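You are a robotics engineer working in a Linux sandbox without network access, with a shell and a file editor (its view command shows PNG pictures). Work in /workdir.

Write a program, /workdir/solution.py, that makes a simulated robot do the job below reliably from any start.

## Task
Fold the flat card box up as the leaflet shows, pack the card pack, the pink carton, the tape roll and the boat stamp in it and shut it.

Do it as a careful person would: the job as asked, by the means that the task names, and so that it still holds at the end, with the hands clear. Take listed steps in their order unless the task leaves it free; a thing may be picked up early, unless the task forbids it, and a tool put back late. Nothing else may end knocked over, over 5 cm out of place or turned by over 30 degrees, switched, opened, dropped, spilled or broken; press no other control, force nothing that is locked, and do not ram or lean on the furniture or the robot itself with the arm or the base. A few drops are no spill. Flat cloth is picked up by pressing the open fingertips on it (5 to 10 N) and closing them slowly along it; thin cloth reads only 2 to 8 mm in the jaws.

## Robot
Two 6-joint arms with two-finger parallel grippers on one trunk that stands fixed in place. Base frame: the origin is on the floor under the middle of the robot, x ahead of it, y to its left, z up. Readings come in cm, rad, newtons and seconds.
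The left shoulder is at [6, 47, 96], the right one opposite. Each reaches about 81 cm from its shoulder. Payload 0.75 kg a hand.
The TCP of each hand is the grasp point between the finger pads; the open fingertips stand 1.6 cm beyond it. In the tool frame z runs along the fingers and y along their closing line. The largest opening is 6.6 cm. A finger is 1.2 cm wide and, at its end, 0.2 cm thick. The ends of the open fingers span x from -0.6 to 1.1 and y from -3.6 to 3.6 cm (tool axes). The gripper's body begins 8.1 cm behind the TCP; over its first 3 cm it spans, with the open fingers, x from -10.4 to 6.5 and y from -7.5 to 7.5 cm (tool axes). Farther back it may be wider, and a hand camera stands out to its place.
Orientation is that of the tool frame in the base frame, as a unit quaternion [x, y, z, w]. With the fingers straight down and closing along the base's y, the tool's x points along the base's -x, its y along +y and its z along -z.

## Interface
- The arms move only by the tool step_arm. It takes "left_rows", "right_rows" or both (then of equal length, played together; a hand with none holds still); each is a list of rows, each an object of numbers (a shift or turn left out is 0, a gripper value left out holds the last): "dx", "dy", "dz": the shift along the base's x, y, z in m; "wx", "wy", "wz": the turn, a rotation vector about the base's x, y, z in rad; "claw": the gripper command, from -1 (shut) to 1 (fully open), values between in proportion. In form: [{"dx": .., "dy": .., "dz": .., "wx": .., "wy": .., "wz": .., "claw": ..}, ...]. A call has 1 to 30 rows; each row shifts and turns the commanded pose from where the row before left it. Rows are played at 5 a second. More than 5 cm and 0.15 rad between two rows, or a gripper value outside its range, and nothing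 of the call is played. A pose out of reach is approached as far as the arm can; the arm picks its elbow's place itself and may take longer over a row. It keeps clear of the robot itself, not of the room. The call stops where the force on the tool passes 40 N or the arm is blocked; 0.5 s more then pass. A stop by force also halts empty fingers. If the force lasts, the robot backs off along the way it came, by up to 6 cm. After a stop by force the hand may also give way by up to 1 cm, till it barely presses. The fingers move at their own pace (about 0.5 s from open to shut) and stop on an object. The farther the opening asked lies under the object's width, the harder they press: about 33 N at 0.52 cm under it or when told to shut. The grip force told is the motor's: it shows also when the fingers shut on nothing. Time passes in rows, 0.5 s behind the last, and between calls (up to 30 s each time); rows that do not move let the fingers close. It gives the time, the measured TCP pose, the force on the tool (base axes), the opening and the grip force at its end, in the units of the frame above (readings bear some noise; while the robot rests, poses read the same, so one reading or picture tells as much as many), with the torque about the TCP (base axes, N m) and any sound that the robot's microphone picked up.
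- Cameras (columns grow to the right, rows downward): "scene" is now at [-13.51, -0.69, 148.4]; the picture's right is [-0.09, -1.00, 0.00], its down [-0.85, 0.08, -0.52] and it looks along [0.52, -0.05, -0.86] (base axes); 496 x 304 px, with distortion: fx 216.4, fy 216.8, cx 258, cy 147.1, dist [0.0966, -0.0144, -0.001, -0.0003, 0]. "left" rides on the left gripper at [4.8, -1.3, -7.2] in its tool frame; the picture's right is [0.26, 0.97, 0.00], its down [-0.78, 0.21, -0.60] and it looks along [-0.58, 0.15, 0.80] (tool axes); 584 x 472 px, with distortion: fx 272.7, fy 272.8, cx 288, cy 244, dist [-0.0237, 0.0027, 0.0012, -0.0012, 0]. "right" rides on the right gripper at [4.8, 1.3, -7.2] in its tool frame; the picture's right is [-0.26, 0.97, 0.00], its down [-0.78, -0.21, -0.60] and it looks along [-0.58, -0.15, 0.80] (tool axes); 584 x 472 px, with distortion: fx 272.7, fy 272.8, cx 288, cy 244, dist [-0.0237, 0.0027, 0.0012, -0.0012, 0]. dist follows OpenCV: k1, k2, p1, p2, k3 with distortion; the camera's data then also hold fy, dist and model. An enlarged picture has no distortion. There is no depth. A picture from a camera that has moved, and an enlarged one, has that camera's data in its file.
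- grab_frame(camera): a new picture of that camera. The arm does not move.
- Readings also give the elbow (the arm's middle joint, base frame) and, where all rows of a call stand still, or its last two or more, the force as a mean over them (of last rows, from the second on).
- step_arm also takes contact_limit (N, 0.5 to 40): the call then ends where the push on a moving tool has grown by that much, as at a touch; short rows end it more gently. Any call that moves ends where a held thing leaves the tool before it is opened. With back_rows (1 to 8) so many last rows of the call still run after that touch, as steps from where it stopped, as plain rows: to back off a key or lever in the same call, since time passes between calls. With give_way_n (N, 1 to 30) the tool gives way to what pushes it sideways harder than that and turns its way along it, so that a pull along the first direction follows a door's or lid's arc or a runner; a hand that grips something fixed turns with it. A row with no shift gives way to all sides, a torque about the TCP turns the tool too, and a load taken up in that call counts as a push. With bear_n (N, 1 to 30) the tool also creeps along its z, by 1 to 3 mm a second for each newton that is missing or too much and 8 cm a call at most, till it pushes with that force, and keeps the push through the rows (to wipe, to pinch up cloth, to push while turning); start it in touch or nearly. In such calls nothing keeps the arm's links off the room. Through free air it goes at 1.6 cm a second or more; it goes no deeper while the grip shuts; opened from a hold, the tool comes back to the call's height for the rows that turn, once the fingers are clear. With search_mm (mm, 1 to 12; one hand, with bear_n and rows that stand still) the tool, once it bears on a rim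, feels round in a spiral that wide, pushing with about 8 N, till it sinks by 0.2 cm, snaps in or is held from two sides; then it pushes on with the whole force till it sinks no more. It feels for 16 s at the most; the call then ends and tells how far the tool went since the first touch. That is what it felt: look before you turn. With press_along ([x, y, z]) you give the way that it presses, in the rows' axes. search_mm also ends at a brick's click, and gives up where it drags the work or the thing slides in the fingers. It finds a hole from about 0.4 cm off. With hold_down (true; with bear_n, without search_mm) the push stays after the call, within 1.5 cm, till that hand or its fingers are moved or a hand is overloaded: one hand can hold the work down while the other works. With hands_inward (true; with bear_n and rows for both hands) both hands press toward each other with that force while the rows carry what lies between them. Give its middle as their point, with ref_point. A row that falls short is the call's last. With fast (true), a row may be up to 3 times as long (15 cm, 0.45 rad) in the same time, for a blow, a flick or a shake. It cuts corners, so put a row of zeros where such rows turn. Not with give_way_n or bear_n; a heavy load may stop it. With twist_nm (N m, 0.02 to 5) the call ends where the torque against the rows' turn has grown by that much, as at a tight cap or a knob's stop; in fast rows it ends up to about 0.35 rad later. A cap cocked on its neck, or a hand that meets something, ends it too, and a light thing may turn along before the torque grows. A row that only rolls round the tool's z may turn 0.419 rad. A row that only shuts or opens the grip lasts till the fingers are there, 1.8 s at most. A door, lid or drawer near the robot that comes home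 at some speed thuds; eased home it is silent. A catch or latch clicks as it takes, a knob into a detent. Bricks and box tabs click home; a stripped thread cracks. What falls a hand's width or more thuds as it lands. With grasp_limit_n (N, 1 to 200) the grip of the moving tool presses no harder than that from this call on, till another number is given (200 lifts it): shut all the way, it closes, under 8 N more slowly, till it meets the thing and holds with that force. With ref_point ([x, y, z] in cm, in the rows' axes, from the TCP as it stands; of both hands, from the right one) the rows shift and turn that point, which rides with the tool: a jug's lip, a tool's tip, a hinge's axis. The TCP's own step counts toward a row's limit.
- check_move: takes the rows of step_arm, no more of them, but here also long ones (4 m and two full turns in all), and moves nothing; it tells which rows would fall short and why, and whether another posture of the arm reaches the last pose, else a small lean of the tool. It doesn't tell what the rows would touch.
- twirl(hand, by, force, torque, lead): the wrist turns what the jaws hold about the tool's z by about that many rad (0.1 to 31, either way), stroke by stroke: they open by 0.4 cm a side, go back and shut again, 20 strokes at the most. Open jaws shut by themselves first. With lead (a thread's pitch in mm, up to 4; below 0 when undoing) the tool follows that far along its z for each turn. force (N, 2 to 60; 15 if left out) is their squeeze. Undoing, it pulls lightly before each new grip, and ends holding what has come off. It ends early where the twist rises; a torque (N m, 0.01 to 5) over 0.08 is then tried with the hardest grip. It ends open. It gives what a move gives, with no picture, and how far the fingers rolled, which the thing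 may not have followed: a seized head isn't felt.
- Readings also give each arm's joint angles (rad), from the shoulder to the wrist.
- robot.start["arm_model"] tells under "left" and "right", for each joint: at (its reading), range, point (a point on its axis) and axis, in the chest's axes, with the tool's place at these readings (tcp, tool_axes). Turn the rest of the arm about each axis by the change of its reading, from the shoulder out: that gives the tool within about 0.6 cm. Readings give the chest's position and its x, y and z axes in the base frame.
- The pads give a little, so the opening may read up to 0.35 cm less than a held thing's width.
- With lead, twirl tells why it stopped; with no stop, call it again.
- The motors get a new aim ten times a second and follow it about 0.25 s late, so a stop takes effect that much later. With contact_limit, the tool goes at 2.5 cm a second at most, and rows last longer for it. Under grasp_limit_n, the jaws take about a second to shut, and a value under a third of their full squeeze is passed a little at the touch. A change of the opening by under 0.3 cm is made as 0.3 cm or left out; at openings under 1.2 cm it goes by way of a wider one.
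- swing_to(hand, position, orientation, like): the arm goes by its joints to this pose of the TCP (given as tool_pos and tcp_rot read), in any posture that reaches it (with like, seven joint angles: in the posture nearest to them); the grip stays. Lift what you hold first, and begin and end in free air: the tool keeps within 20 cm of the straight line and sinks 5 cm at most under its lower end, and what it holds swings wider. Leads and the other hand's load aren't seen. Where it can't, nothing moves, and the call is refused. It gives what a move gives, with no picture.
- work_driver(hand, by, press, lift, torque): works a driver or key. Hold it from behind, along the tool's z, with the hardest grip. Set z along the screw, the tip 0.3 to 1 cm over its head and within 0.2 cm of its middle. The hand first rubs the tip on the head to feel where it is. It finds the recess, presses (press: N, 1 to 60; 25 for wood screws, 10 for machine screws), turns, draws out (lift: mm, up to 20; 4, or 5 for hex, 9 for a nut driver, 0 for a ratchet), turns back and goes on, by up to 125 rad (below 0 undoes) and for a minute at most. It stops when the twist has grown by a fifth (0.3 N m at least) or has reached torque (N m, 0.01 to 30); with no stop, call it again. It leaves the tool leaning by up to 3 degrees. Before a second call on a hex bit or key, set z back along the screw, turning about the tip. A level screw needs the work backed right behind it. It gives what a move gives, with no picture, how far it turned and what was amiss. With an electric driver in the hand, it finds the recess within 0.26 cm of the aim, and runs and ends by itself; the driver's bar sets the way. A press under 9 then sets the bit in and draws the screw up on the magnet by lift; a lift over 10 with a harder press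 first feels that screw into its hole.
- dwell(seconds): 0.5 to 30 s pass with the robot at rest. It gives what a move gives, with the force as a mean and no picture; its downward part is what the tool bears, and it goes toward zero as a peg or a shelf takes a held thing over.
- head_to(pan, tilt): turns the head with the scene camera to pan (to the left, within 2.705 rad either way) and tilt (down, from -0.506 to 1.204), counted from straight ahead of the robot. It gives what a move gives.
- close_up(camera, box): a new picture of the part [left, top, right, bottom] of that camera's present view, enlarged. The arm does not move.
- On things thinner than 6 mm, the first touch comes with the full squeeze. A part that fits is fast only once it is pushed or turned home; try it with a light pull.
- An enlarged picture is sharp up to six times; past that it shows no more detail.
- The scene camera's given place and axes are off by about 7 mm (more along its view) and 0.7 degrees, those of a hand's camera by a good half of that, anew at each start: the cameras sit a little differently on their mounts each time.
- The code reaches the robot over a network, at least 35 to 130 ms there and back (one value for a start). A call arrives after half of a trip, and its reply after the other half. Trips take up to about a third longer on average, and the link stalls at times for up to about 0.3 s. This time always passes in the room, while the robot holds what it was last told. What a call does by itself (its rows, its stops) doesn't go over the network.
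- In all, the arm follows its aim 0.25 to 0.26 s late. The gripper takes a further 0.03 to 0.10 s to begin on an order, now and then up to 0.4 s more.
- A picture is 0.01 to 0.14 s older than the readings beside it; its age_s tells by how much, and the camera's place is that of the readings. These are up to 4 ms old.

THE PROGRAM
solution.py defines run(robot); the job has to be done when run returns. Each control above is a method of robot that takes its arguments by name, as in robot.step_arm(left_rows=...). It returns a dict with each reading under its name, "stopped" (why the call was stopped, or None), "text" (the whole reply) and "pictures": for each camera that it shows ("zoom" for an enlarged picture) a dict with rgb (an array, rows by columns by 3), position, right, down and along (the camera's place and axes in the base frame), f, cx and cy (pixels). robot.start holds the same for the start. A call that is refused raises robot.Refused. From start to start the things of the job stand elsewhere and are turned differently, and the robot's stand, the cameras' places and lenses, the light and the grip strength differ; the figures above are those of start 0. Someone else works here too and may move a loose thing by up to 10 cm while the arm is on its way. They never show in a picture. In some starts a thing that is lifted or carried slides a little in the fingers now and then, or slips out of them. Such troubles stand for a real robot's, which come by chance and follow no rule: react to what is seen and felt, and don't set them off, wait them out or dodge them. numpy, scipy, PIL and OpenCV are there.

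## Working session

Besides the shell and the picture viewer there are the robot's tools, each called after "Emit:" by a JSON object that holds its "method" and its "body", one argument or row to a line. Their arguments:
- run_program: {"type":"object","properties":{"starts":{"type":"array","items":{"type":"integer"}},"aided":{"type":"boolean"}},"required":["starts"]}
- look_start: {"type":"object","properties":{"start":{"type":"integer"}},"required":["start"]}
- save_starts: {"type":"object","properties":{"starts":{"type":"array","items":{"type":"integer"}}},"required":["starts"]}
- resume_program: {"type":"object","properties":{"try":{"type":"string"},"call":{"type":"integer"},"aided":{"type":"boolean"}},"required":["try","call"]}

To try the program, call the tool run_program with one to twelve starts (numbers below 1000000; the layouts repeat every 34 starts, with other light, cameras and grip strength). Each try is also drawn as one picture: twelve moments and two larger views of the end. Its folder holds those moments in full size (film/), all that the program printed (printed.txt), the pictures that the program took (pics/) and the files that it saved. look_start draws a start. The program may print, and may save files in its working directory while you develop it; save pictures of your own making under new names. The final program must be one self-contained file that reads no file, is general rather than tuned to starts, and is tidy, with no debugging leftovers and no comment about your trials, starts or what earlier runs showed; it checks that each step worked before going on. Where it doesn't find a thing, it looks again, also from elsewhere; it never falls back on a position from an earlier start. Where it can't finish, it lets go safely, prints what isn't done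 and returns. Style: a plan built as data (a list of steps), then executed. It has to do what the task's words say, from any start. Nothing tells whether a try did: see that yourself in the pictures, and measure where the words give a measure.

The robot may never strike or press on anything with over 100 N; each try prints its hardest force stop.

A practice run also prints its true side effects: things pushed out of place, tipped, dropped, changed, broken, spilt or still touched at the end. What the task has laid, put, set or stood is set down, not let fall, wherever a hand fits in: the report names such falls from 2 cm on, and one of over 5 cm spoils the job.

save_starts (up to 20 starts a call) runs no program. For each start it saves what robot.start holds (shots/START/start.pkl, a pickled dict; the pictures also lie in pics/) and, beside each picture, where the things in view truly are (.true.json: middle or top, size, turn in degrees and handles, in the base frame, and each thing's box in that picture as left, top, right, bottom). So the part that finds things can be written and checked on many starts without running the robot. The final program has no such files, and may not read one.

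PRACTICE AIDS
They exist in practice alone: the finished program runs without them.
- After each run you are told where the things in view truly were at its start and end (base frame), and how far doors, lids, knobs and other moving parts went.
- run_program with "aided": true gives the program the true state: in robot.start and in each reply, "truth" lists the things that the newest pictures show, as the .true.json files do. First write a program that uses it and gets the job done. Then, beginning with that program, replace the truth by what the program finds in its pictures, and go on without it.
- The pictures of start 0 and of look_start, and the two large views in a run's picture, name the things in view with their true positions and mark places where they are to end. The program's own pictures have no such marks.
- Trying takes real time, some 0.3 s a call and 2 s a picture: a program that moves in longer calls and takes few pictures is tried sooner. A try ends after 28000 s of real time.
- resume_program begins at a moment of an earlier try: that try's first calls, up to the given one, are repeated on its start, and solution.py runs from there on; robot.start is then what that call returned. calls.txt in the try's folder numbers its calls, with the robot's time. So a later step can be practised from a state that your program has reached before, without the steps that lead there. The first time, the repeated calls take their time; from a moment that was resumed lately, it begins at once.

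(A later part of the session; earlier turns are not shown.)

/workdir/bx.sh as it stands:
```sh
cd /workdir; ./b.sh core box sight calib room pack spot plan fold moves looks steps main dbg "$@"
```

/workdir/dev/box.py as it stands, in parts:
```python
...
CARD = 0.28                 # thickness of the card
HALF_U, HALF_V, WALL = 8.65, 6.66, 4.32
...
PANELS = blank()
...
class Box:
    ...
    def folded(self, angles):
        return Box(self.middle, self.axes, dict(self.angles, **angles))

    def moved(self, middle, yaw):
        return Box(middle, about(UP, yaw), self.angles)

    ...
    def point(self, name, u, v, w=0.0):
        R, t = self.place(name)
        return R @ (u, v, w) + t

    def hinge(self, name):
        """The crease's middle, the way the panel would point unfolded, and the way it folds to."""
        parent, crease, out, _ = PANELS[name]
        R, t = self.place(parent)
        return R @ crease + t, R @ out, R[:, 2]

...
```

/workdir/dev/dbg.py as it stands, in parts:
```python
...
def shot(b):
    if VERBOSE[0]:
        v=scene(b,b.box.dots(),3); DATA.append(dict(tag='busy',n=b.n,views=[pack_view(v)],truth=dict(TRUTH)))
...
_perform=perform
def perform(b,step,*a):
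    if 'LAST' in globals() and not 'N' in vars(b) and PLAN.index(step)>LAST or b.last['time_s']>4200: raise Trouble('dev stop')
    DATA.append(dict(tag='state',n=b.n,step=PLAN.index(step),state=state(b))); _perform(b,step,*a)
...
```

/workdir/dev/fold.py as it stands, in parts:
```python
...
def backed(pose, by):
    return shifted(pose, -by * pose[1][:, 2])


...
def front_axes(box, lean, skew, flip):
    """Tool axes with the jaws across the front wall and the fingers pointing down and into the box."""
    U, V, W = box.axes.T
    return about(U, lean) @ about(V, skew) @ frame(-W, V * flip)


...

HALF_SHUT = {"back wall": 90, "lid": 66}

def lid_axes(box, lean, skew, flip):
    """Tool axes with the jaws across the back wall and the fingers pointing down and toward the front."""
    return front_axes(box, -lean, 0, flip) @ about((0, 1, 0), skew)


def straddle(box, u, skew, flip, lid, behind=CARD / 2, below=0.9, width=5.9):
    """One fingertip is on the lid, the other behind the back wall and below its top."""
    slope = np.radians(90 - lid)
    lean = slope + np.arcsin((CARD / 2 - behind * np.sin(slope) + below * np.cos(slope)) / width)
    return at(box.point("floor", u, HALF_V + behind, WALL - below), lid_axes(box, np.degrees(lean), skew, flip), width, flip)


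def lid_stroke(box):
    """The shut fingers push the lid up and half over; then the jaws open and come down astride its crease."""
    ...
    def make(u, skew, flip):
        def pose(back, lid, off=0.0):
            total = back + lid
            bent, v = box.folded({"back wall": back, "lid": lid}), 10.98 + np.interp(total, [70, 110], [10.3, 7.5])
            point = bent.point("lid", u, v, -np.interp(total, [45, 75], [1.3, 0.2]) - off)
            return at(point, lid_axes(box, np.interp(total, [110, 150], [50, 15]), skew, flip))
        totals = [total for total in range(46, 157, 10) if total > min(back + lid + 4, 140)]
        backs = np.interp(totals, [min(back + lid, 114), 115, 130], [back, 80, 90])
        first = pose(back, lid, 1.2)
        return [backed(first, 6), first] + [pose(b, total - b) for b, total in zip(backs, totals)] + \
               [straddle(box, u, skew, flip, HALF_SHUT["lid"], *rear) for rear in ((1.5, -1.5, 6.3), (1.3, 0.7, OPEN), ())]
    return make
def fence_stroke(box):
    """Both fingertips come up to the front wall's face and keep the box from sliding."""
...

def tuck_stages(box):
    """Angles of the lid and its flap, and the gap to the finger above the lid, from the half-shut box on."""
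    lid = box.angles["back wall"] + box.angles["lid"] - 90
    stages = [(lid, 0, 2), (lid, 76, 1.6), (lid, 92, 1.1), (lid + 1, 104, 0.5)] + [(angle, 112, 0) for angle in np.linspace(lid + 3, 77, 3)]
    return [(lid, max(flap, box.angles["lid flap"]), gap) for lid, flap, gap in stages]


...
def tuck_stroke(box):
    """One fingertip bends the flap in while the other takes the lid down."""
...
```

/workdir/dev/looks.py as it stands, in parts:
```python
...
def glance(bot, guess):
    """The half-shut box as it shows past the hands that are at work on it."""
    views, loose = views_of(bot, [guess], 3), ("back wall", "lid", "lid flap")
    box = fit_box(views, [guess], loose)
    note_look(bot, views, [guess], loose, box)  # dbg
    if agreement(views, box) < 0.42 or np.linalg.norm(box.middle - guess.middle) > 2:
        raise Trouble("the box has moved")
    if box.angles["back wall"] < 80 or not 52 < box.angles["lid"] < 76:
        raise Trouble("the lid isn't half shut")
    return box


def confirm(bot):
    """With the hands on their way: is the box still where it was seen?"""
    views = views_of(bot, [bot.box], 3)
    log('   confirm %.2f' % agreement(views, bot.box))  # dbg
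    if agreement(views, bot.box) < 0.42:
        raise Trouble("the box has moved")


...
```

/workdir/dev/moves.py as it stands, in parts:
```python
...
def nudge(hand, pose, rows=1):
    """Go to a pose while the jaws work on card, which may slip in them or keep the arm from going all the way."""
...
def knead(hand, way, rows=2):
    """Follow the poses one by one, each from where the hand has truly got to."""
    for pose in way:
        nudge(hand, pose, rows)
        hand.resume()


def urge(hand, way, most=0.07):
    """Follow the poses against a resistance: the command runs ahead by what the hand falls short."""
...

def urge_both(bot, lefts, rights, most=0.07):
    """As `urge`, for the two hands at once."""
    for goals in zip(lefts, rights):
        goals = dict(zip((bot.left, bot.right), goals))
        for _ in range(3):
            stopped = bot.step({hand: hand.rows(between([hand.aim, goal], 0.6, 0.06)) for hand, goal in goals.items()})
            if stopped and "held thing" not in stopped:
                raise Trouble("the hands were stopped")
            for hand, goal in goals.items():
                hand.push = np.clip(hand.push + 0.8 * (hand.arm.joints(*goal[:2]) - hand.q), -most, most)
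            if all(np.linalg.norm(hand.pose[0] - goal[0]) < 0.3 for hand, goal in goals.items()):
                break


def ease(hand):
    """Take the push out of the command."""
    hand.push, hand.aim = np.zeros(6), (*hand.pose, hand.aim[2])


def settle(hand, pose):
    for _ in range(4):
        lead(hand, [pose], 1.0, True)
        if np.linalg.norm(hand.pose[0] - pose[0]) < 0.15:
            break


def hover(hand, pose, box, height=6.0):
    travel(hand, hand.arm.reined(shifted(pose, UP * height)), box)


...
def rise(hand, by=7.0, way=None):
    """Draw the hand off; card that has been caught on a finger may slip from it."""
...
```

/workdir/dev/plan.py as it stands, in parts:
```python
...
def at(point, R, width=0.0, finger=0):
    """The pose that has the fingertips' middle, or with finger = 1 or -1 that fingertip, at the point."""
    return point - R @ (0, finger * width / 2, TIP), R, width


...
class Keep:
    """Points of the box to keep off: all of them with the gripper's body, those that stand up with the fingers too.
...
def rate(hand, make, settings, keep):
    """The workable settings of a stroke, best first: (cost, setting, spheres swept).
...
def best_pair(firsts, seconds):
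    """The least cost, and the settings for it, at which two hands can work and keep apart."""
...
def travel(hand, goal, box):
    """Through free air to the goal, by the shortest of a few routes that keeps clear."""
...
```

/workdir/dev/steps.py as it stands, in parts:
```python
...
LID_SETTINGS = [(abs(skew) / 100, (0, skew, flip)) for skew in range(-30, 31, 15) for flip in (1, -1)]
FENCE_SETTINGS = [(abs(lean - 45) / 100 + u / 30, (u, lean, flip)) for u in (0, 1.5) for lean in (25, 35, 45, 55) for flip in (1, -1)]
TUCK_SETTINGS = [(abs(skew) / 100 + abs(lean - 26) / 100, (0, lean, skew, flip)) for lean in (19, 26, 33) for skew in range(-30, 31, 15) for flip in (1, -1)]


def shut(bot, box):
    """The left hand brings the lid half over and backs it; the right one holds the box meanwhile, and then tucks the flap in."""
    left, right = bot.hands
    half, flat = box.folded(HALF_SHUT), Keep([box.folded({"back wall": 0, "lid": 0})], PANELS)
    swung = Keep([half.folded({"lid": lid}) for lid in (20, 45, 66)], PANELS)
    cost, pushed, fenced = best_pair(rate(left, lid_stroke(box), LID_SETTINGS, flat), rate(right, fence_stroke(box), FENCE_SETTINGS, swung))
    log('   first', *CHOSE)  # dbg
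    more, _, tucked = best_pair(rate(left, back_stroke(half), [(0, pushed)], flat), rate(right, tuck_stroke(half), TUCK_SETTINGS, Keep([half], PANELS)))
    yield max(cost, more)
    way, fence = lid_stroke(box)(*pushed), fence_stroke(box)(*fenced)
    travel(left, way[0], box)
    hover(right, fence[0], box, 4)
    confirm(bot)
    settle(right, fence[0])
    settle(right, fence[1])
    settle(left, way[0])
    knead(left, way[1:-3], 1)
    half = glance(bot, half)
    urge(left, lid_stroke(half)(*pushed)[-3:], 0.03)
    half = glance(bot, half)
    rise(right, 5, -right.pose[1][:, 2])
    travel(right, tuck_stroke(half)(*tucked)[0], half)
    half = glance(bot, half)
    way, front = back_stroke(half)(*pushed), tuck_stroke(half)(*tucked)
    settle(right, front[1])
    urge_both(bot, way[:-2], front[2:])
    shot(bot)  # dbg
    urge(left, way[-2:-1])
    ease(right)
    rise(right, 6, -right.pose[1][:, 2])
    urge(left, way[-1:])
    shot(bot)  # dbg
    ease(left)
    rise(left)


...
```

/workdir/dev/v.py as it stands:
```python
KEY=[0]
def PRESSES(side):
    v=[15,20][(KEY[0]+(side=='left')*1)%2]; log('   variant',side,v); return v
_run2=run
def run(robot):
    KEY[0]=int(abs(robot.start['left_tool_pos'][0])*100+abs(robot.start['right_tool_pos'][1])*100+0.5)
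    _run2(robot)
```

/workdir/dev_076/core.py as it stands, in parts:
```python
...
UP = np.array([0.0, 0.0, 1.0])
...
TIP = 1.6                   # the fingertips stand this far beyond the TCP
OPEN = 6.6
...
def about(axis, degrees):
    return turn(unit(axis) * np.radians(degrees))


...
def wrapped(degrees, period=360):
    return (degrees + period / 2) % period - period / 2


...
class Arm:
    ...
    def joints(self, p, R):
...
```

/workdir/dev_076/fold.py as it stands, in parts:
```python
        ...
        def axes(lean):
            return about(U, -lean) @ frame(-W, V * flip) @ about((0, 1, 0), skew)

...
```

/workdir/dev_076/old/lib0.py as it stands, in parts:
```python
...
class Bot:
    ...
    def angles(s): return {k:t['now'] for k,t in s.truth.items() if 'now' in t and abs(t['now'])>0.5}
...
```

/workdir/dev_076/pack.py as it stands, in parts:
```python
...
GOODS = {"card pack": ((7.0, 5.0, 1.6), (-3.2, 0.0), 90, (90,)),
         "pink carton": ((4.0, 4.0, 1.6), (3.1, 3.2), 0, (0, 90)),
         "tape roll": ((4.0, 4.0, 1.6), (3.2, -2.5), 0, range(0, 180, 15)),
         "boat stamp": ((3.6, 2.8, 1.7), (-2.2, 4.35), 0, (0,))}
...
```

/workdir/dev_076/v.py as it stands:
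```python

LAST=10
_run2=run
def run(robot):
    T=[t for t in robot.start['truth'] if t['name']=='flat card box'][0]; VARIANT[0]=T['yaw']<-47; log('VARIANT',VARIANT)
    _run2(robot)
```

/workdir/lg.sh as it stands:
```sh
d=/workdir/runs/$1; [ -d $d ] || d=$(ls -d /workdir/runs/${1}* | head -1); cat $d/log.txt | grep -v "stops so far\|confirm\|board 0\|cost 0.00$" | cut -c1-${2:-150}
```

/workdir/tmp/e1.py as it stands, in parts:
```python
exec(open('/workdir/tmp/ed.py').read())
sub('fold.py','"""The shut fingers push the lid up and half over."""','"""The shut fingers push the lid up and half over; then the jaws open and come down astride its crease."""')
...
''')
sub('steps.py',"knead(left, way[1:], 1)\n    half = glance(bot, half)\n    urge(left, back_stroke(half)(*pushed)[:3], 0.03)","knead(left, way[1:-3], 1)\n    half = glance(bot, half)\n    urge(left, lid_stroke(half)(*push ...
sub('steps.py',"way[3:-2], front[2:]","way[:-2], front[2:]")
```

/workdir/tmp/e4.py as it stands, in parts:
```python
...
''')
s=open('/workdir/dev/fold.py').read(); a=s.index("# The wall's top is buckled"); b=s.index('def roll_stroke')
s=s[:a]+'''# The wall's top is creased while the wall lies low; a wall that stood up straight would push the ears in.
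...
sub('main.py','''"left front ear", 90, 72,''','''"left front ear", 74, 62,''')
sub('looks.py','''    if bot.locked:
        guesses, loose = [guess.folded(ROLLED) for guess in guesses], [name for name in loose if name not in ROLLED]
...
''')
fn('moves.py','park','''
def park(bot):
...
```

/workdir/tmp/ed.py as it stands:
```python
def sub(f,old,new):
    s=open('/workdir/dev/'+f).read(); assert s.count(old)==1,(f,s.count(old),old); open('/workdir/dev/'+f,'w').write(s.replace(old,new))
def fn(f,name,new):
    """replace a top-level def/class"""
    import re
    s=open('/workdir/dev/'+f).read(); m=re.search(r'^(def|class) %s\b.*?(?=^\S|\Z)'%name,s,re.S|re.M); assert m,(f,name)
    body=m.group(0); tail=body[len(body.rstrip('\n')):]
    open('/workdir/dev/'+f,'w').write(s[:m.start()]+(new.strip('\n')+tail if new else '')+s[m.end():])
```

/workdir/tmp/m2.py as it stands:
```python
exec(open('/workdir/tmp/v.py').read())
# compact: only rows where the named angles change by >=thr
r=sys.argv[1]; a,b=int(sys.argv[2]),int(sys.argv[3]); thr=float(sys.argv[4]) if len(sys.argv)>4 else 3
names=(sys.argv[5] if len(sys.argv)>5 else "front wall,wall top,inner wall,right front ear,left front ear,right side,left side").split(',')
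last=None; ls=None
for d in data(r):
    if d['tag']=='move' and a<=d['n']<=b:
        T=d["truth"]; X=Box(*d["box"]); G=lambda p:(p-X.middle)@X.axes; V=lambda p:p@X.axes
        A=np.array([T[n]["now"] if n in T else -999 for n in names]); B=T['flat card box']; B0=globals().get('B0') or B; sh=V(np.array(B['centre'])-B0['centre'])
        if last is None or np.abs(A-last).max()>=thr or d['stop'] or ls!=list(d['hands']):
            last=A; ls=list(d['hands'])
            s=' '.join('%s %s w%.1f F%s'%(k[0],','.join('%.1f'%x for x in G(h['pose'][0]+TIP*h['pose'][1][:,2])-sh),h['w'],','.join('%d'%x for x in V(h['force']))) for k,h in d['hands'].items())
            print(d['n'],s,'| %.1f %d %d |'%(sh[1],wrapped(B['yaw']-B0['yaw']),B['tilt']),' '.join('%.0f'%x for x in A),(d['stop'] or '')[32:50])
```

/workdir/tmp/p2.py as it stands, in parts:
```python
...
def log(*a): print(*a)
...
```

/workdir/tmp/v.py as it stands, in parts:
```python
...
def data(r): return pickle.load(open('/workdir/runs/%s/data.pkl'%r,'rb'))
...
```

View /workdir/runs/081_start0/pics/1252_zoom.png

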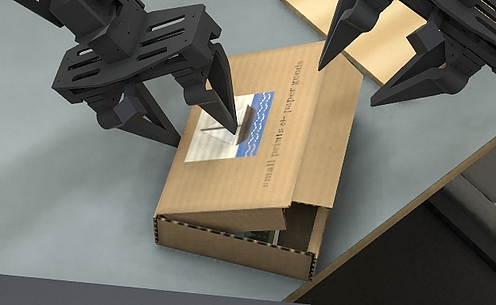

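```bash
cd /workdir; cat tmp/ed.py; cat > tmp/e9.py <<'EOF'
exec(open('/workdir/tmp/ed.py').read())
s=open('/workdir/dev/fold.py').read()
i=s.index('def tuck_stages(box):')
s=s[:i]+'''def tuck_stroke(box, play=0.0):
    """One fingertip bends the flap in and the other takes the lid down; the box may give way backward by `play`."""
    back = box.angles["back wall"]
    start = back + box.angles["lid"] - 90

    def make(u, lean, skew, flip):
        def state(lid, flap):
            given = np.interp(flap, [90, 110], [0, play]) * box.axes[:, 1]
            return box.moved(box.middle + given, box.yaw).folded({"lid": lid + 90 - back, "lid flap": max(flap, box.angles["lid flap"])})

        def pose(lid, flap, gap=0.0, off=0.0):
            bent, R = state(lid, flap), front_axes(box, lean + lid - 60, skew, flip)
            point, (corner, _, inward) = bent.point("lid flap", u, 25.35, -CARD / 2 - off), bent.hinge("lid flap")
            return at(point, R, ((point - corner) @ inward + CARD / 2 + gap) / (-flip * R[:, 1] @ inward), -flip)

        def down(lid, width):
            return at(state(lid, 110).point("lid", u, 20.8, -CARD / 2), front_axes(box, 18, skew, flip), width, flip)
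        first = pose(start, 0, 3.0, 1.5)
        return [backed(first, 3), first, pose(start, 76, 1.2), pose(start, 90, 0.5), pose(max(start, 66), 101)] + \\
               [pose(max(start, lid), 111) for lid in (69, 72, 75, 78)] + [down(79, 3.4), down(80, 6), down(85, 6), down(91, 6)]
    return make
'''
s=s.replace('HALF_SHUT = {"back wall": 90, "lid": 66}','HALF_SHUT = {"back wall": 90, "lid": 67}')
open('/workdir/dev/fold.py','w').write(s)
fn('fold.py','straddle','''def straddle(box, u, skew, flip, behind=CARD / 2, below=1.0):
    """One fingertip is on the half-shut lid, the other behind the back wall and below its top."""
    slope = np.radians(90 - HALF_SHUT["lid"])
    lean = slope + np.arcsin((CARD / 2 - behind * np.sin(slope) + below * np.cos(slope)) / OPEN)
    return at(box.point("floor", u, HALF_V + behind, WALL - below), lid_axes(box, np.degrees(lean), skew, flip), OPEN, flip)
''')
sub('fold.py','[straddle(box, u, skew, flip, HALF_SHUT["lid"], *rear) for rear in ((1.5, -1.5, 6.3), (1.3, 0.7, OPEN), ())]','[straddle(box, u, skew, flip, *rear) for rear in ((1.5, -1.5), (1.2, 0.8), ())]')
fn('moves.py','urge','''def urge(hand, way, most=0.07, near=0.45):
    """Follow the poses against a resistance: the command runs ahead by what the hand falls short."""
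    for pose in way:
        for _ in range(3):
            nudge(hand, pose)
            hand.push = np.clip(hand.push + 0.8 * (hand.arm.joints(*pose[:2]) - hand.q), -most, most)
            if np.linalg.norm(hand.pose[0] - pose[0]) < near:
                break
''')
s=open('/workdir/dev/moves.py').read()
i=s.index('def urge_both'); j=s.index('def ease')
open('/workdir/dev/moves.py','w').write(s[:i]+s[j:])
sub('looks.py','''    if box.angles["back wall"] < 80 or not 52 < box.angles["lid"] < 76:''','''    if box.angles["back wall"] < 76 or not 142 < box.angles["back wall"] + box.angles["lid"] < 166:''')
sub('steps.py','for lean in (19, 26, 33) for skew','for lean in (12, 19, 26) for skew')
sub('steps.py','abs(lean - 26) / 100, (0, lean','abs(lean - 19) / 100, (0, lean')
fn('steps.py','shut','''def shut(bot, box):
    """The left hand brings the lid half over and backs the box; the right one holds it meanwhile, and then tucks the flap in."""
    left, right = bot.hands
    half, flat = box.folded(HALF_SHUT), Keep([box.folded({"back wall": 0, "lid": 0})], PANELS)
    swung = Keep([half.folded({"lid": lid}) for lid in (20, 45, 66)], PANELS)
    cost, pushed, fenced = best_pair(rate(left, lid_stroke(box), LID_SETTINGS, flat), rate(right, fence_stroke(box), FENCE_SETTINGS, swung))
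    way, fence = lid_stroke(box)(*pushed), fence_stroke(box)(*fenced)
    more, _, tucked = best_pair(rate(left, lambda: way[-1:], [(0, ())], flat), rate(right, tuck_stroke(half), TUCK_SETTINGS, Keep([half], PANELS)))
    yield max(cost, more)
    travel(left, way[0], box)
    hover(right, fence[0], box, 4)
    confirm(bot)
    settle(right, fence[0])
    settle(right, fence[1])
    settle(left, way[0])
    knead(left, way[1:-3], 1)
    half = glance(bot, half)
    urge(left, lid_stroke(half)(*pushed)[-3:], 0.03)
    rise(right, 5, -right.pose[1][:, 2])
    travel(right, tuck_stroke(half)(*tucked)[0], half)
    half = glance(bot, half)
    rear = left.pose[0] + left.pose[1] @ (0, pushed[-1] * left.opening / 2, TIP)
    play = (rear - half.point("back wall", 0, 10, -CARD / 2)) @ half.axes[:, 1]
    log('   play', play)  # dbg
    way = tuck_stroke(half, np.clip(0.7 * play + 0.2, 0, 1))(*tucked)
    settle(right, way[1])
    urge(right, way[2:], 0.05, 0.25)
    shot(bot)  # dbg
    for hand in (right, left):
        ease(hand)
        rise(hand)
''')
EOF
python3 tmp/e9.py; ./bx.sh v r; cat tmp/t8.py; python3 tmp/t8.py 2>&1 | tail -40
```

```text
def sub(f,old,new):
    s=open('/workdir/dev/'+f).read(); assert s.count(old)==1,(f,s.count(old),old); open('/workdir/dev/'+f,'w').write(s.replace(old,new))
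def fn(f,name,new):
    """replace a top-level def/class"""
    import re
    s=open('/workdir/dev/'+f).read(); m=re.search(r'^(def|class) %s\b.*?(?=^\S|\Z)'%name,s,re.S|re.M); assert m,(f,name)
    body=m.group(0); tail=body[len(body.rstrip('\n')):]
    open('/workdir/dev/'+f,'w').write(s[:m.start()]+(new.strip('\n')+tail if new else '')+s[m.end():])
exec(open('/workdir/tmp/p2.py').read())
for r in ('078_start3','078_start0','078_start16'):
  b=st(r,23); box=station(b,FACING)
  print(effort(b,PLAN[-2],box),*CHOSE)
G=lambda p:(p-box.middle)@box.axes
half=box.folded(HALF_SHUT)
for name,way in (('L',lid_stroke(box)(0,0,1)[-3:]+back_stroke(half)(0,0,1)),('R',tuck_stroke(half)(0,26,15,1))):
    for p,R,w in way:
        print(name,*[np.round(G(p+R@(0,s*w/2,TIP))[1:],1) for s in (-1,1)],'w%.1f'%w,'lean %.0f'%np.degrees(np.arctan2(R[:,2]@box.axes[:,1],-R[2,2])))
0.3115415372295391 [0.   0.22 0.3 ] ((), (0, 26, 15, 1))
0.31154153722953654 [0.   0.22 0.3 ] ((), (0, 26, 15, 1))
0.3115415372295418 [0.   0.22 0.3 ] ((), (0, 26, 15, 1))
Traceback (most recent call last):
  File "/workdir/tmp/t8.py", line 7, in <module>
    for name,way in (('L',lid_stroke(box)(0,0,1)[-3:]+back_stroke(half)(0,0,1)),('R',tuck_stroke(half)(0,26,15,1))):
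                                                      ^^^^^^^^^^^
NameError: name 'back_stroke' is not defined. Did you mean: 'tuck_stroke'?
```

```bash
cd /workdir; sed -i 's/+back_stroke(half)(0,0,1)//' tmp/t8.py; python3 tmp/t8.py 2>&1 | tail -18; sed -i 's/def perform(b,step,\*a):/def perform(b,step,*a):\n    if "TRIES" in globals(): a=(TRIES,)/' dev/dbg.py; echo "TRIES=2" > dev/w.py; ./bx.sh v r w
```

```text
0.31154153722953654 [0.   0.22 0.3 ] ((), (0, 26, 15, 1))
0.3115415372295418 [0.   0.22 0.3 ] ((), (0, 26, 15, 1))
L [1.6 6.6] [8.2 5.8] w6.6 lean -7
L [2.  6.5] [7.9 3.5] w6.6 lean -27
L [1.2 6.8] [6.8 3.3] w6.6 lean -32
R [-8.9 11.8] [-4.9 14.4] w4.8 lean 33
R [-7.3  9.3] [-3.3 12. ] w4.8 lean 33
R [-6.   7.5] [-2.6  9.7] w4.0 lean 33
R [-5.6  7.2] [-2.8  9. ] w3.3 lean 33
R [-5.2  7.1] [-3.   8.6] w2.7 lean 33
R [-4.9  6.6] [-2.8  8.1] w2.6 lean 35
R [-5.  6.] [-3.   7.6] w2.6 lean 38
R [-5.1  5.4] [-3.2  7.1] w2.6 lean 41
R [-5.2  4.8] [-3.3  6.6] w2.6 lean 44
R [-6.2  5.3] [-3.   6.3] w3.4 lean 18
R [-8.7  4.3] [-3.   6.2] w6.0 lean 18
R [-8.8  3.5] [-3.1  5.3] w6.0 lean 18
R [-8.9  2.4] [-3.2  4.3] w6.0 lean 18
```

Emit:
{"method": "resume_program", "body": {
  "try": "078_start0",
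  "call": 1140,
  "aided": true
}}

```text
start 0: the program ran to its end; ended at 2343 s after 102 calls; force stops 1, the hardest at 40 N; side effects: none; picture: runs/082_start0/film.png
truly, at the start (base frame, cm): flat card box middle [35.0, 12.6, 74.1], turned -33.0 degrees; card pack middle [58.3, -3.3, 75.7], turned -46.0 degrees; flat card box inside top [35.1, 12.7, 74.3], turned -33.0 degrees; pink carton middle [64.1, -10.2, 75.7], turned -57.0 degrees; tape roll middle [50.7, -9.1, 75.7], turned 130.0 degrees; boat stamp middle [56.2, -15.6, 75.7], turned -40.0 degrees; flat card box back wall middle [39.7, 20.0, 74.1], turned to -0.0 degrees (shut 90.0, open 0.0); flat card box right side middle [44.1, 6.7, 74.1], turned to 0.0 degrees (shut 90.0, open 0.0); flat card box right back ear middle [48.8, 14.1, 74.1], turned to 0.0 degrees (shut 90.0, open 0.0); flat card box front wall middle [30.2, 5.1, 74.1], turned to -0.0 degrees (shut 90.0, open 0.0); flat card box lid middle [44.2, 27.0, 74.1], turned to -0.0 degrees (shut 90.0, open 0.0); flat card box left side middle [25.9, 18.4, 74.1], turned to 0.0 degrees (shut 90.0, open 0.0); flat card box left back ear middle [30.6, 25.8, 74.1], turned to 0.0 degrees (shut 90.0, open 0.0); flat card box right front ear middle [39.2, -0.9, 74.1], turned to -0.0 degrees (shut 90.0, open 0.0); flat card box right lid wing middle [52.6, 22.0, 74.1], turned to 0.0 degrees (shut 90.0, open 0.0); flat card box wall top middle [28.9, 3.0, 74.1], turned to -0.0 degrees (shut 90.0, open 0.0)
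truly, at the end (base frame, cm): flat card box middle [33.5, 0.4, 74.1], turned -7.0 degrees; flat card box wall top middle [32.7, -5.9, 78.5], turned to 83.5 degrees (shut 90.0, open 0.0); flat card box lid flap middle [32.8, -5.0, 78.8], turned to 91.0 degrees (shut 90.0, open 0.0); flat card box front wall middle [32.7, -6.2, 76.3], turned to 89.3 degrees (shut 90.0, open 0.0); flat card box inner wall middle [32.8, -5.5, 76.4], turned to 95.5 degrees (shut 90.0, open 0.0); striped hand towel middle [29.0, 66.1, 75.7], its own corners [[32.5, 55.5, 74.3], [21.1, 64.1, 74.1], [29.4, 71.5, 79.1], [36.8, 68.2, 74.1]], 36% lying open; flat card box back wall middle [34.3, 7.2, 76.3], turned to 86.1 degrees (shut 90.0, open 0.0); card box leaflet middle [64.9, 41.2, 87.3], turned -55.0 degrees; flat card box lid middle [33.6, 1.3, 79.5], turned to 84.4 degrees (shut 90.0, open 0.0); flat card box left lid wing middle [25.6, 1.7, 77.9], turned to 99.9 degrees (shut 90.0, open 0.0); flat card box left side middle [24.9, 1.4, 76.3], turned to 91.3 degrees (shut 90.0, open 0.0); flat card box right lid wing middle [41.6, -0.2, 77.9], turned to 93.6 degrees (shut 90.0, open 0.0); flat card box right side middle [42.1, -0.6, 76.3], turned to 89.8 degrees (shut 90.0, open 0.0); goods board middle [55.8, -10.0, 74.4], turned -44.0 degrees
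truly, parts that move: flat card box back wall turns from 90 (shut) to 0 (open) degrees: -0 at the start, -0 to 90.6 on the way, 86.1 at the end; flat card box right side turns from 90 (shut) to 0 (open) degrees: 0 at the start, 0 to 89.9 on the way, 89.8 at the end; flat card box right back ear turns from 90 (shut) to 0 (open) degrees: 0 at the start, 0 to 90.7 on the way, 89.3 at the end; flat card box front wall turns from 90 (shut) to 0 (open) degrees: -0 at the start, -0 to 90.6 on the way, 89.3 at the end; flat card box lid turns from 90 (shut) to 0 (open) degrees: -0 at the start, -0.5 to 85.2 on the way, 84.4 at the end; flat card box left side turns from 90 (shut) to 0 (open) degrees: 0 at the start, 0 to 91.3 on the way, 91.3 at the end; flat card box left back ear turns from 90 (shut) to 0 (open) degrees: 0 at the start, 0 to 90.7 on the way, 89.4 at the end; flat card box right front ear turns from 90 (shut) to 0 (open) degrees: -0 at the start, -0 to -0 on the way, -0 at the end
Letting go: the right hand was stopped.
```

```bash
cd /workdir; ./lg.sh 082_start0; python3 tmp/m2.py 082_start0 1165 1300 0 "back wall,lid,lid flap,left lid wing,right lid wing" | cut -c1-170 | head -70; ls runs/082_start0/pics | grep png | tr '\n' ' '
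```

```text
STEP shut the lid 1141
   cost 0.31 [0.   0.22 0.3 ] ((), (0, 26, 15, 1))
  look 1169 0.65 [33.6  2.8] -9 err [-0.3  0.1] 0 bw:89 lid:68 flap:57
  look 1181 0.63 [33.3  1.9] -8 err [-0.4  0.2] 1 bw:90 lid:63 flap:56(60)
   play 0.04520180390751985
   STOP 1198 stopped in row 1 (right hand): the force on the tool passed its limit at 40 N (the reading
  TROUBLE the right hand was stopped
  look 1214 0.78 [33.1  0.5] -7 err [-0.4  0.1] 0 bw:85 lid:86 flap:88
STEP press the lid home 1214
  look 1228 0.75 [33.1  0.4] -7 err [-0.4  0. ] 0 bw:84 lid:87
STEP press the lid home 1228
  look 1242 0.76 [33.1  0.5] -7 err [-0.4  0.1] 0 bw:84 lid:87
Traceback (most recent call last):
  File "solution.py", line 2397, in run
    if 'RESUME' in globals() and robot.start['time_s']>1: resume(robot,*RESUME[min(RESUME,key=lambda t:abs(t-robot.start['time_s']))])
                                                          ~~~~~~^^^^^^^^^^^^^^^^^^^^^^^^^^^^^^^^^^^^^^^^^^^^^^^^^^^^^^^^^^^^^^^^^^^^^^
  File "solution.py", line 2394, in resume
    for step in PLAN[first:last]: perform(b,step)
                                  ~~~~~~~^^^^^^^^
  File "solution.py", line 2384, in perform
    DATA.append(dict(tag='state',n=b.n,step=PLAN.index(step),state=state(b))); _perform(b,step,*a)
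                                                                               ~~~~~~~~^^^^^^^^^^^
  File "solution.py", line 2321, in perform
    raise Trouble("it has failed again and again")
<run_path>.Trouble: it has failed again and again

end 174 cpu 25 {'grab_frame': (17, 11), 'step_arm': (77, 132), 'close_up': (8, 4)}
1165 l 0.2,1.0,8.5 w0.0 F-6,6,1 | 0.0 0 0 | 91 56 60 96 95 
1166 l 0.2,0.1,7.5 w0.0 F-6,8,2 | 0.0 0 0 | 91 66 60 96 95 
1170 l -0.5,4.9,6.8 w6.6 F7,-7,-2 | 0.1 0 0 | 90 64 60 96 95 
1171 l -0.3,5.2,6.4 w6.6 F5,-6,-1 | 0.1 0 0 | 91 65 60 96 95 
1172 l -0.1,5.5,6.5 w6.6 F-4,2,0 | 0.1 0 0 | 91 64 60 96 95 
1173 l -0.0,4.6,4.7 w6.6 F7,-3,-4 | 0.0 0 0 | 91 70 60 96 95 
1174 l -0.4,4.8,4.9 w6.6 F1,-1,-4 | 0.0 0 0 | 91 67 60 96 95 
1175 l -0.5,4.9,5.0 w6.6 F0,0,-4 | 0.0 0 0 | 91 67 60 96 95 
1176 l -0.2,4.6,5.2 w6.6 F0,5,7 | -0.2 0 0 | 91 62 60 96 95 
1177 r 0.5,-9.7,6.7 w5.5 F2,5,-4 | -1.0 0 0 | 91 61 60 96 95 
1178 r 1.0,-5.9,12.6 w4.8 F-6,-6,0 | -1.0 0 0 | 91 62 60 96 95 
1182 r 0.1,-4.4,11.4 w4.8 F-4,-5,0 | -1.0 0 0 | 91 62 60 96 95 
1183 r 0.0,-4.2,11.5 w4.8 F-5,-5,0 | -1.0 0 0 | 91 62 60 96 95 
1184 r -0.0,-3.4,9.5 w4.0 F-2,-5,2 | -1.0 0 0 | 90 64 79 96 95 
1185 r 0.0,-3.5,8.9 w3.4 F-3,-8,3 | -1.0 0 0 | 89 67 87 96 95 
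1186 r 0.0,-3.4,7.9 w2.7 F0,-1,4 | -1.1 1 0 | 87 72 101 96 95 
1187 r 0.1,-3.1,7.4 w2.8 F1,-4,5 | -1.1 1 0 | 85 76 110 96 95 
1188 r 0.1,-3.2,6.8 w2.8 F1,-4,5 | -1.0 1 0 | 85 79 113 96 95 
1189 r -0.1,-3.3,6.3 w2.5 F1,-1,3 | -1.0 0 0 | 85 79 116 96 95 
1190 r -0.2,-3.3,5.8 w2.5 F0,-1,4 | -1.0 0 0 | 86 82 116 95 95 
1191 r -0.1,-3.6,5.9 w3.2 F-4,-8,3 | -1.0 0 0 | 86 82 92 95 95 
1192 r -0.1,-3.5,5.9 w3.2 F-4,-7,2 | -1.2 0 0 | 86 83 91 95 95 
1193 r -0.1,-4.1,5.2 w6.0 F5,10,-2 | -1.8 0 0 | 86 83 91 95 95 
1194 r -0.1,-4.1,5.0 w6.0 F-1,-4,12 | -1.8 0 0 | 86 84 91 95 95 
1195 r -0.1,-4.1,5.0 w6.0 F-2,-1,16 | -1.8 0 0 | 86 84 91 96 95 
1196 r -0.1,-4.1,5.0 w6.0 F-2,-3,18 | -1.8 0 0 | 86 84 91 96 95 
1197 r -0.0,-4.1,4.9 w6.0 F-9,-14,32 | -1.7 0 0 | 86 85 91 96 95 
1198 r 0.0,-3.8,4.9 w6.0 F2,1,3 | -1.7 0 0 | 86 84 91 97 95 he force on the to
1199 l -0.7,5.0,5.0 w6.6 F5,1,-1 | -2.1 2 0 | 86 84 91 97 95 
1200 l -0.7,5.0,5.0 w6.6 F8,0,-3 | -2.1 2 0 | 87 84 92 97 95 
1201 l -1.6,4.2,6.8 w6.6 F4,-3,-5 | -2.1 2 0 | 87 83 92 97 94 
1202 l -1.5,5.2,9.7 w6.6 F6,-5,-5 | -2.1 2 0 | 87 83 92 97 94 
1203 l -1.5,6.8,13.3 w6.6 F5,-4,-4 | -2.1 2 0 | 87 83 92 97 94 
1204 r 0.2,-3.6,4.9 w6.6 F0,0,0 | -2.1 2 0 | 87 84 91 97 94 
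1205 r 0.2,-3.6,4.9 w6.6 F0,0,0 | -2.1 2 0 | 87 84 91 97 94 
1206 r 0.3,-3.9,5.6 w6.5 F5,8,-4 | -2.3 2 0 | 87 84 91 96 94 
1207 r 0.8,-4.7,8.3 w6.5 F0,0,-5 | -2.3 2 0 | 86 84 91 96 94 
1208 r 1.7,-5.6,12.4 w6.5 F0,0,-4 | -2.3 2 0 | 86 84 91 96 94 
1209 l -11.6,30.5,23.6 w6.6 F6,0,0 | -2.3 2 0 | 86 84 91 96 94 
1210 r 0.7,-33.4,21.3 w6.5 F5,2,0 | -2.3 2 0 | 86 84 91 96 94 
1211 l -9.7,34.8,20.1 w6.6 F0,1,4 | -2.3 2 0 | 86 84 91 96 94 
1215 r -8.7,-25.7,21.5 w1.9 F0,-4,0 | -2.3 2 0 | 86 84 91 96 94 
1216 r -0.9,-0.6,9.7 w1.9 F0,1,3 | -2.3 2 0 | 86 84 91 96 94 
1220 r 0.6,-1.6,8.2 w1.9 F5,11,-3 | -2.3 2 0 | 86 84 91 96 94 
1221 r 0.0,-1.3,6.5 w1.9 F-2,-4,3 | -2.3 2 0 | 86 84 91 96 94 
1222 r 0.1,-1.3,6.2 w1.9 F2,3,14 | -2.3 2 0 | 86 85 91 98 94 
1223 r 0.0,-1.4,13.2 w1.9 F1,1,-5 | -2.3 2 0 | 86 84 91 98 94 
1224 r -2.0,-32.3,21.7 w6.6 F2,3,0 | -2.3 2 0 | 86 84 91 98 94 
1225 r -1.0,-30.8,20.6 w6.6 F0,0,4 | -2.3 2 0 | 86 84 91 98 94 
1229 r -2.3,-30.3,22.0 w2.0 F-1,-1,-1 | -2.3 2 0 | 86 84 91 98 94 
1230 r -0.3,-0.3,10.3 w2.0 F0,0,2 | -2.3 2 0 | 86 84 91 98 94 
1234 r 0.5,-1.7,8.2 w2.0 F5,12,-2 | -2.3 2 0 | 86 84 91 98 94 
1235 r 0.1,-1.3,6.6 w2.0 F0,-3,2 | -2.3 2 0 | 86 84 91 98 94 
1236 r 0.1,-1.3,6.2 w2.0 F2,5,12 | -2.3 2 0 | 86 85 91 100 94 
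1237 r -0.0,-1.5,13.1 w2.0 F1,1,-4 | -2.3 2 0 | 86 84 91 100 94 
1238 r -1.9,-32.3,21.7 w6.6 F4,4,1 | -2.3 2 0 | 86 84 91 100 94 
1239 r -0.9,-30.8,20.5 w6.6 F0,0,4 | -2.3 2 0 | 86 84 91 100 94 
1207_right.png 1208_scene.png 1212_zoom.png 1213_left.png 1214_right.png 1234_zoom.png 1235_left.png 1236_right.png 1246_zoom.png 1247_left.png 1248_right.png 1279_zoom.png 1280_left.png 1281_right.png 1285_zoom.png 1286_left.png 1287_right.png 1294_zoom.png 1295_left.png 1296_right.png 1299_zoom.png 1300_left.png 1301_right.png 1308_zoom.png 1309_left.png 1310_right.png 
```

```bash
cd /workdir; cat > tmp/g8.py <<'EOF'
exec(open('/workdir/tmp/v.py').read())
r=sys.argv[1]; a,b=int(sys.argv[2]),int(sys.argv[3]); last=None
for d in data(r):
    if d['tag'] in('move',) and a<=d['n']<=b:
        T=d['truth']; B=T['flat card box']; R=about(UP,B['yaw'])
        s=' '.join('%s %s %d'%(n[:4],np.round((np.array(T[n]['centre'])-B['centre'])@R,1),wrapped(T[n]['yaw']-B['yaw'],180)) for n in GOODS if n in T and np.linalg.norm(np.array(T[n]['centre'])-B['centre'])<11)
        if s!=last: print(d['n'],s)
        last=s
EOF
python3 tmp/g8.py 082_start0 1140 1200 | head; for r in 0 3 5 9 16 17; do echo $r; python3 tmp/g8.py 078_start$r 900 1141 | awk 'NF>12' | sed -n '1p;$p'; done
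```

```text
1142 card [-4.3 -0.4  1. ] 4 pink [3.  3.1 1. ] 0 tape [ 3.  -2.7  1. ] -39 boat [-2.5  4.3  1. ] 1
1150 card [-4.2 -0.4  1. ] 3 pink [3.1 3.  1. ] -1 tape [ 3.  -2.8  1. ] -40 boat [-2.4  4.2  1. ] 1
1151 card [-4.2 -0.4  1. ] 3 pink [3.1 3.  1. ] -1 tape [ 3.  -2.8  1. ] -40 boat [-2.4  4.3  1. ] 1
1161 card [-4.2 -0.4  1. ] 3 pink [3.1 3.1 1. ] -1 tape [ 3.  -2.9  1. ] -40 boat [-2.4  4.3  1. ] 1
1163 card [-4.3 -0.5  1. ] 3 pink [3.1 3.1 1. ] 0 tape [ 3.  -2.9  1. ] -40 boat [-2.4  4.3  1. ] 1
1165 card [-4.3 -0.5  1. ] 3 pink [3.1 3.  1. ] -1 tape [ 3. -3.  1.] -40 boat [-2.4  4.3  1. ] 1
1166 card [-4.3 -0.6  1. ] 3 pink [3.1 3.  1. ] -1 tape [ 3. -3.  1.] -40 boat [-2.4  4.4  1. ] 1
1170 card [-4.3 -0.6  1. ] 3 pink [3.1 3.  1. ] -1 tape [ 3.  -3.2  1. ] -40 boat [-2.4  4.4  1. ] 1
1171 card [-4.3 -0.6  1. ] 3 pink [3.1 3.  1. ] -1 tape [ 3.  -3.1  1. ] -40 boat [-2.4  4.4  1. ] 1
1173 card [-4.3 -0.6  1. ] 3 pink [3.1 3.  1. ] -1 tape [ 2.9 -3.1  1. ] -40 boat [-2.4  4.5  1. ] 1
0
1050 card [-3.3 -0.2  1. ] 1 pink [3.  3.2 3. ] -1
1113 card [-4.3 -0.4  1. ] 4 pink [3.  3.1 1. ] 0 tape [ 3.  -2.7  1. ] -39 boat [-2.5  4.3  1. ] 1
3
949 card [-3.  -0.2  1. ] 1 pink [3.2 3.1 2. ] 0
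1141 card [-4.3 -0.3  1. ] 2 pink [3.4 2.9 1. ] -3 tape [ 3.  -2.9  1. ] -52 boat [-2.2  4.4  1. ] 3
5
924 card [-3.2  0.   1. ] -1 pink [3.1 3.3 3. ] -1
1132 card [-4.  -0.5  0.9] 5 pink [3.1 3.  0.9] -2 tape [ 3.1 -2.5  0.9] -35 boat [-2.4  3.8  0.9] 9
9
995 card [-3.4  0.2  1. ] 0 pink [2.8 3.1 3. ] 1
1126 card [-4.1 -0.   1. ] 1 pink [3.1 3.1 1. ] 0 tape [ 3.2 -2.4  1. ] -38 boat [-2.3  4.2  1. ] 3
16
1042 card [-3.4 -0.2  1. ] 1 pink [2.9 3.  1. ] 0
1107 card [-4.1 -0.4  1. ] 4 pink [3. 3. 1.] 0 tape [ 3.1 -3.   1. ] -22 boat [-2.2  4.1  1. ] 0
17
936 card [-3.9  0.1  1. ] 0 pink [3.1 3.  1. ] 0
1081 card [-4. -0.  1.] 0 pink [3.1 3.  1. ] 0 tape [ 3.  -2.5  1. ] -48 boat [-2.4  4.5  1. ] -2
```

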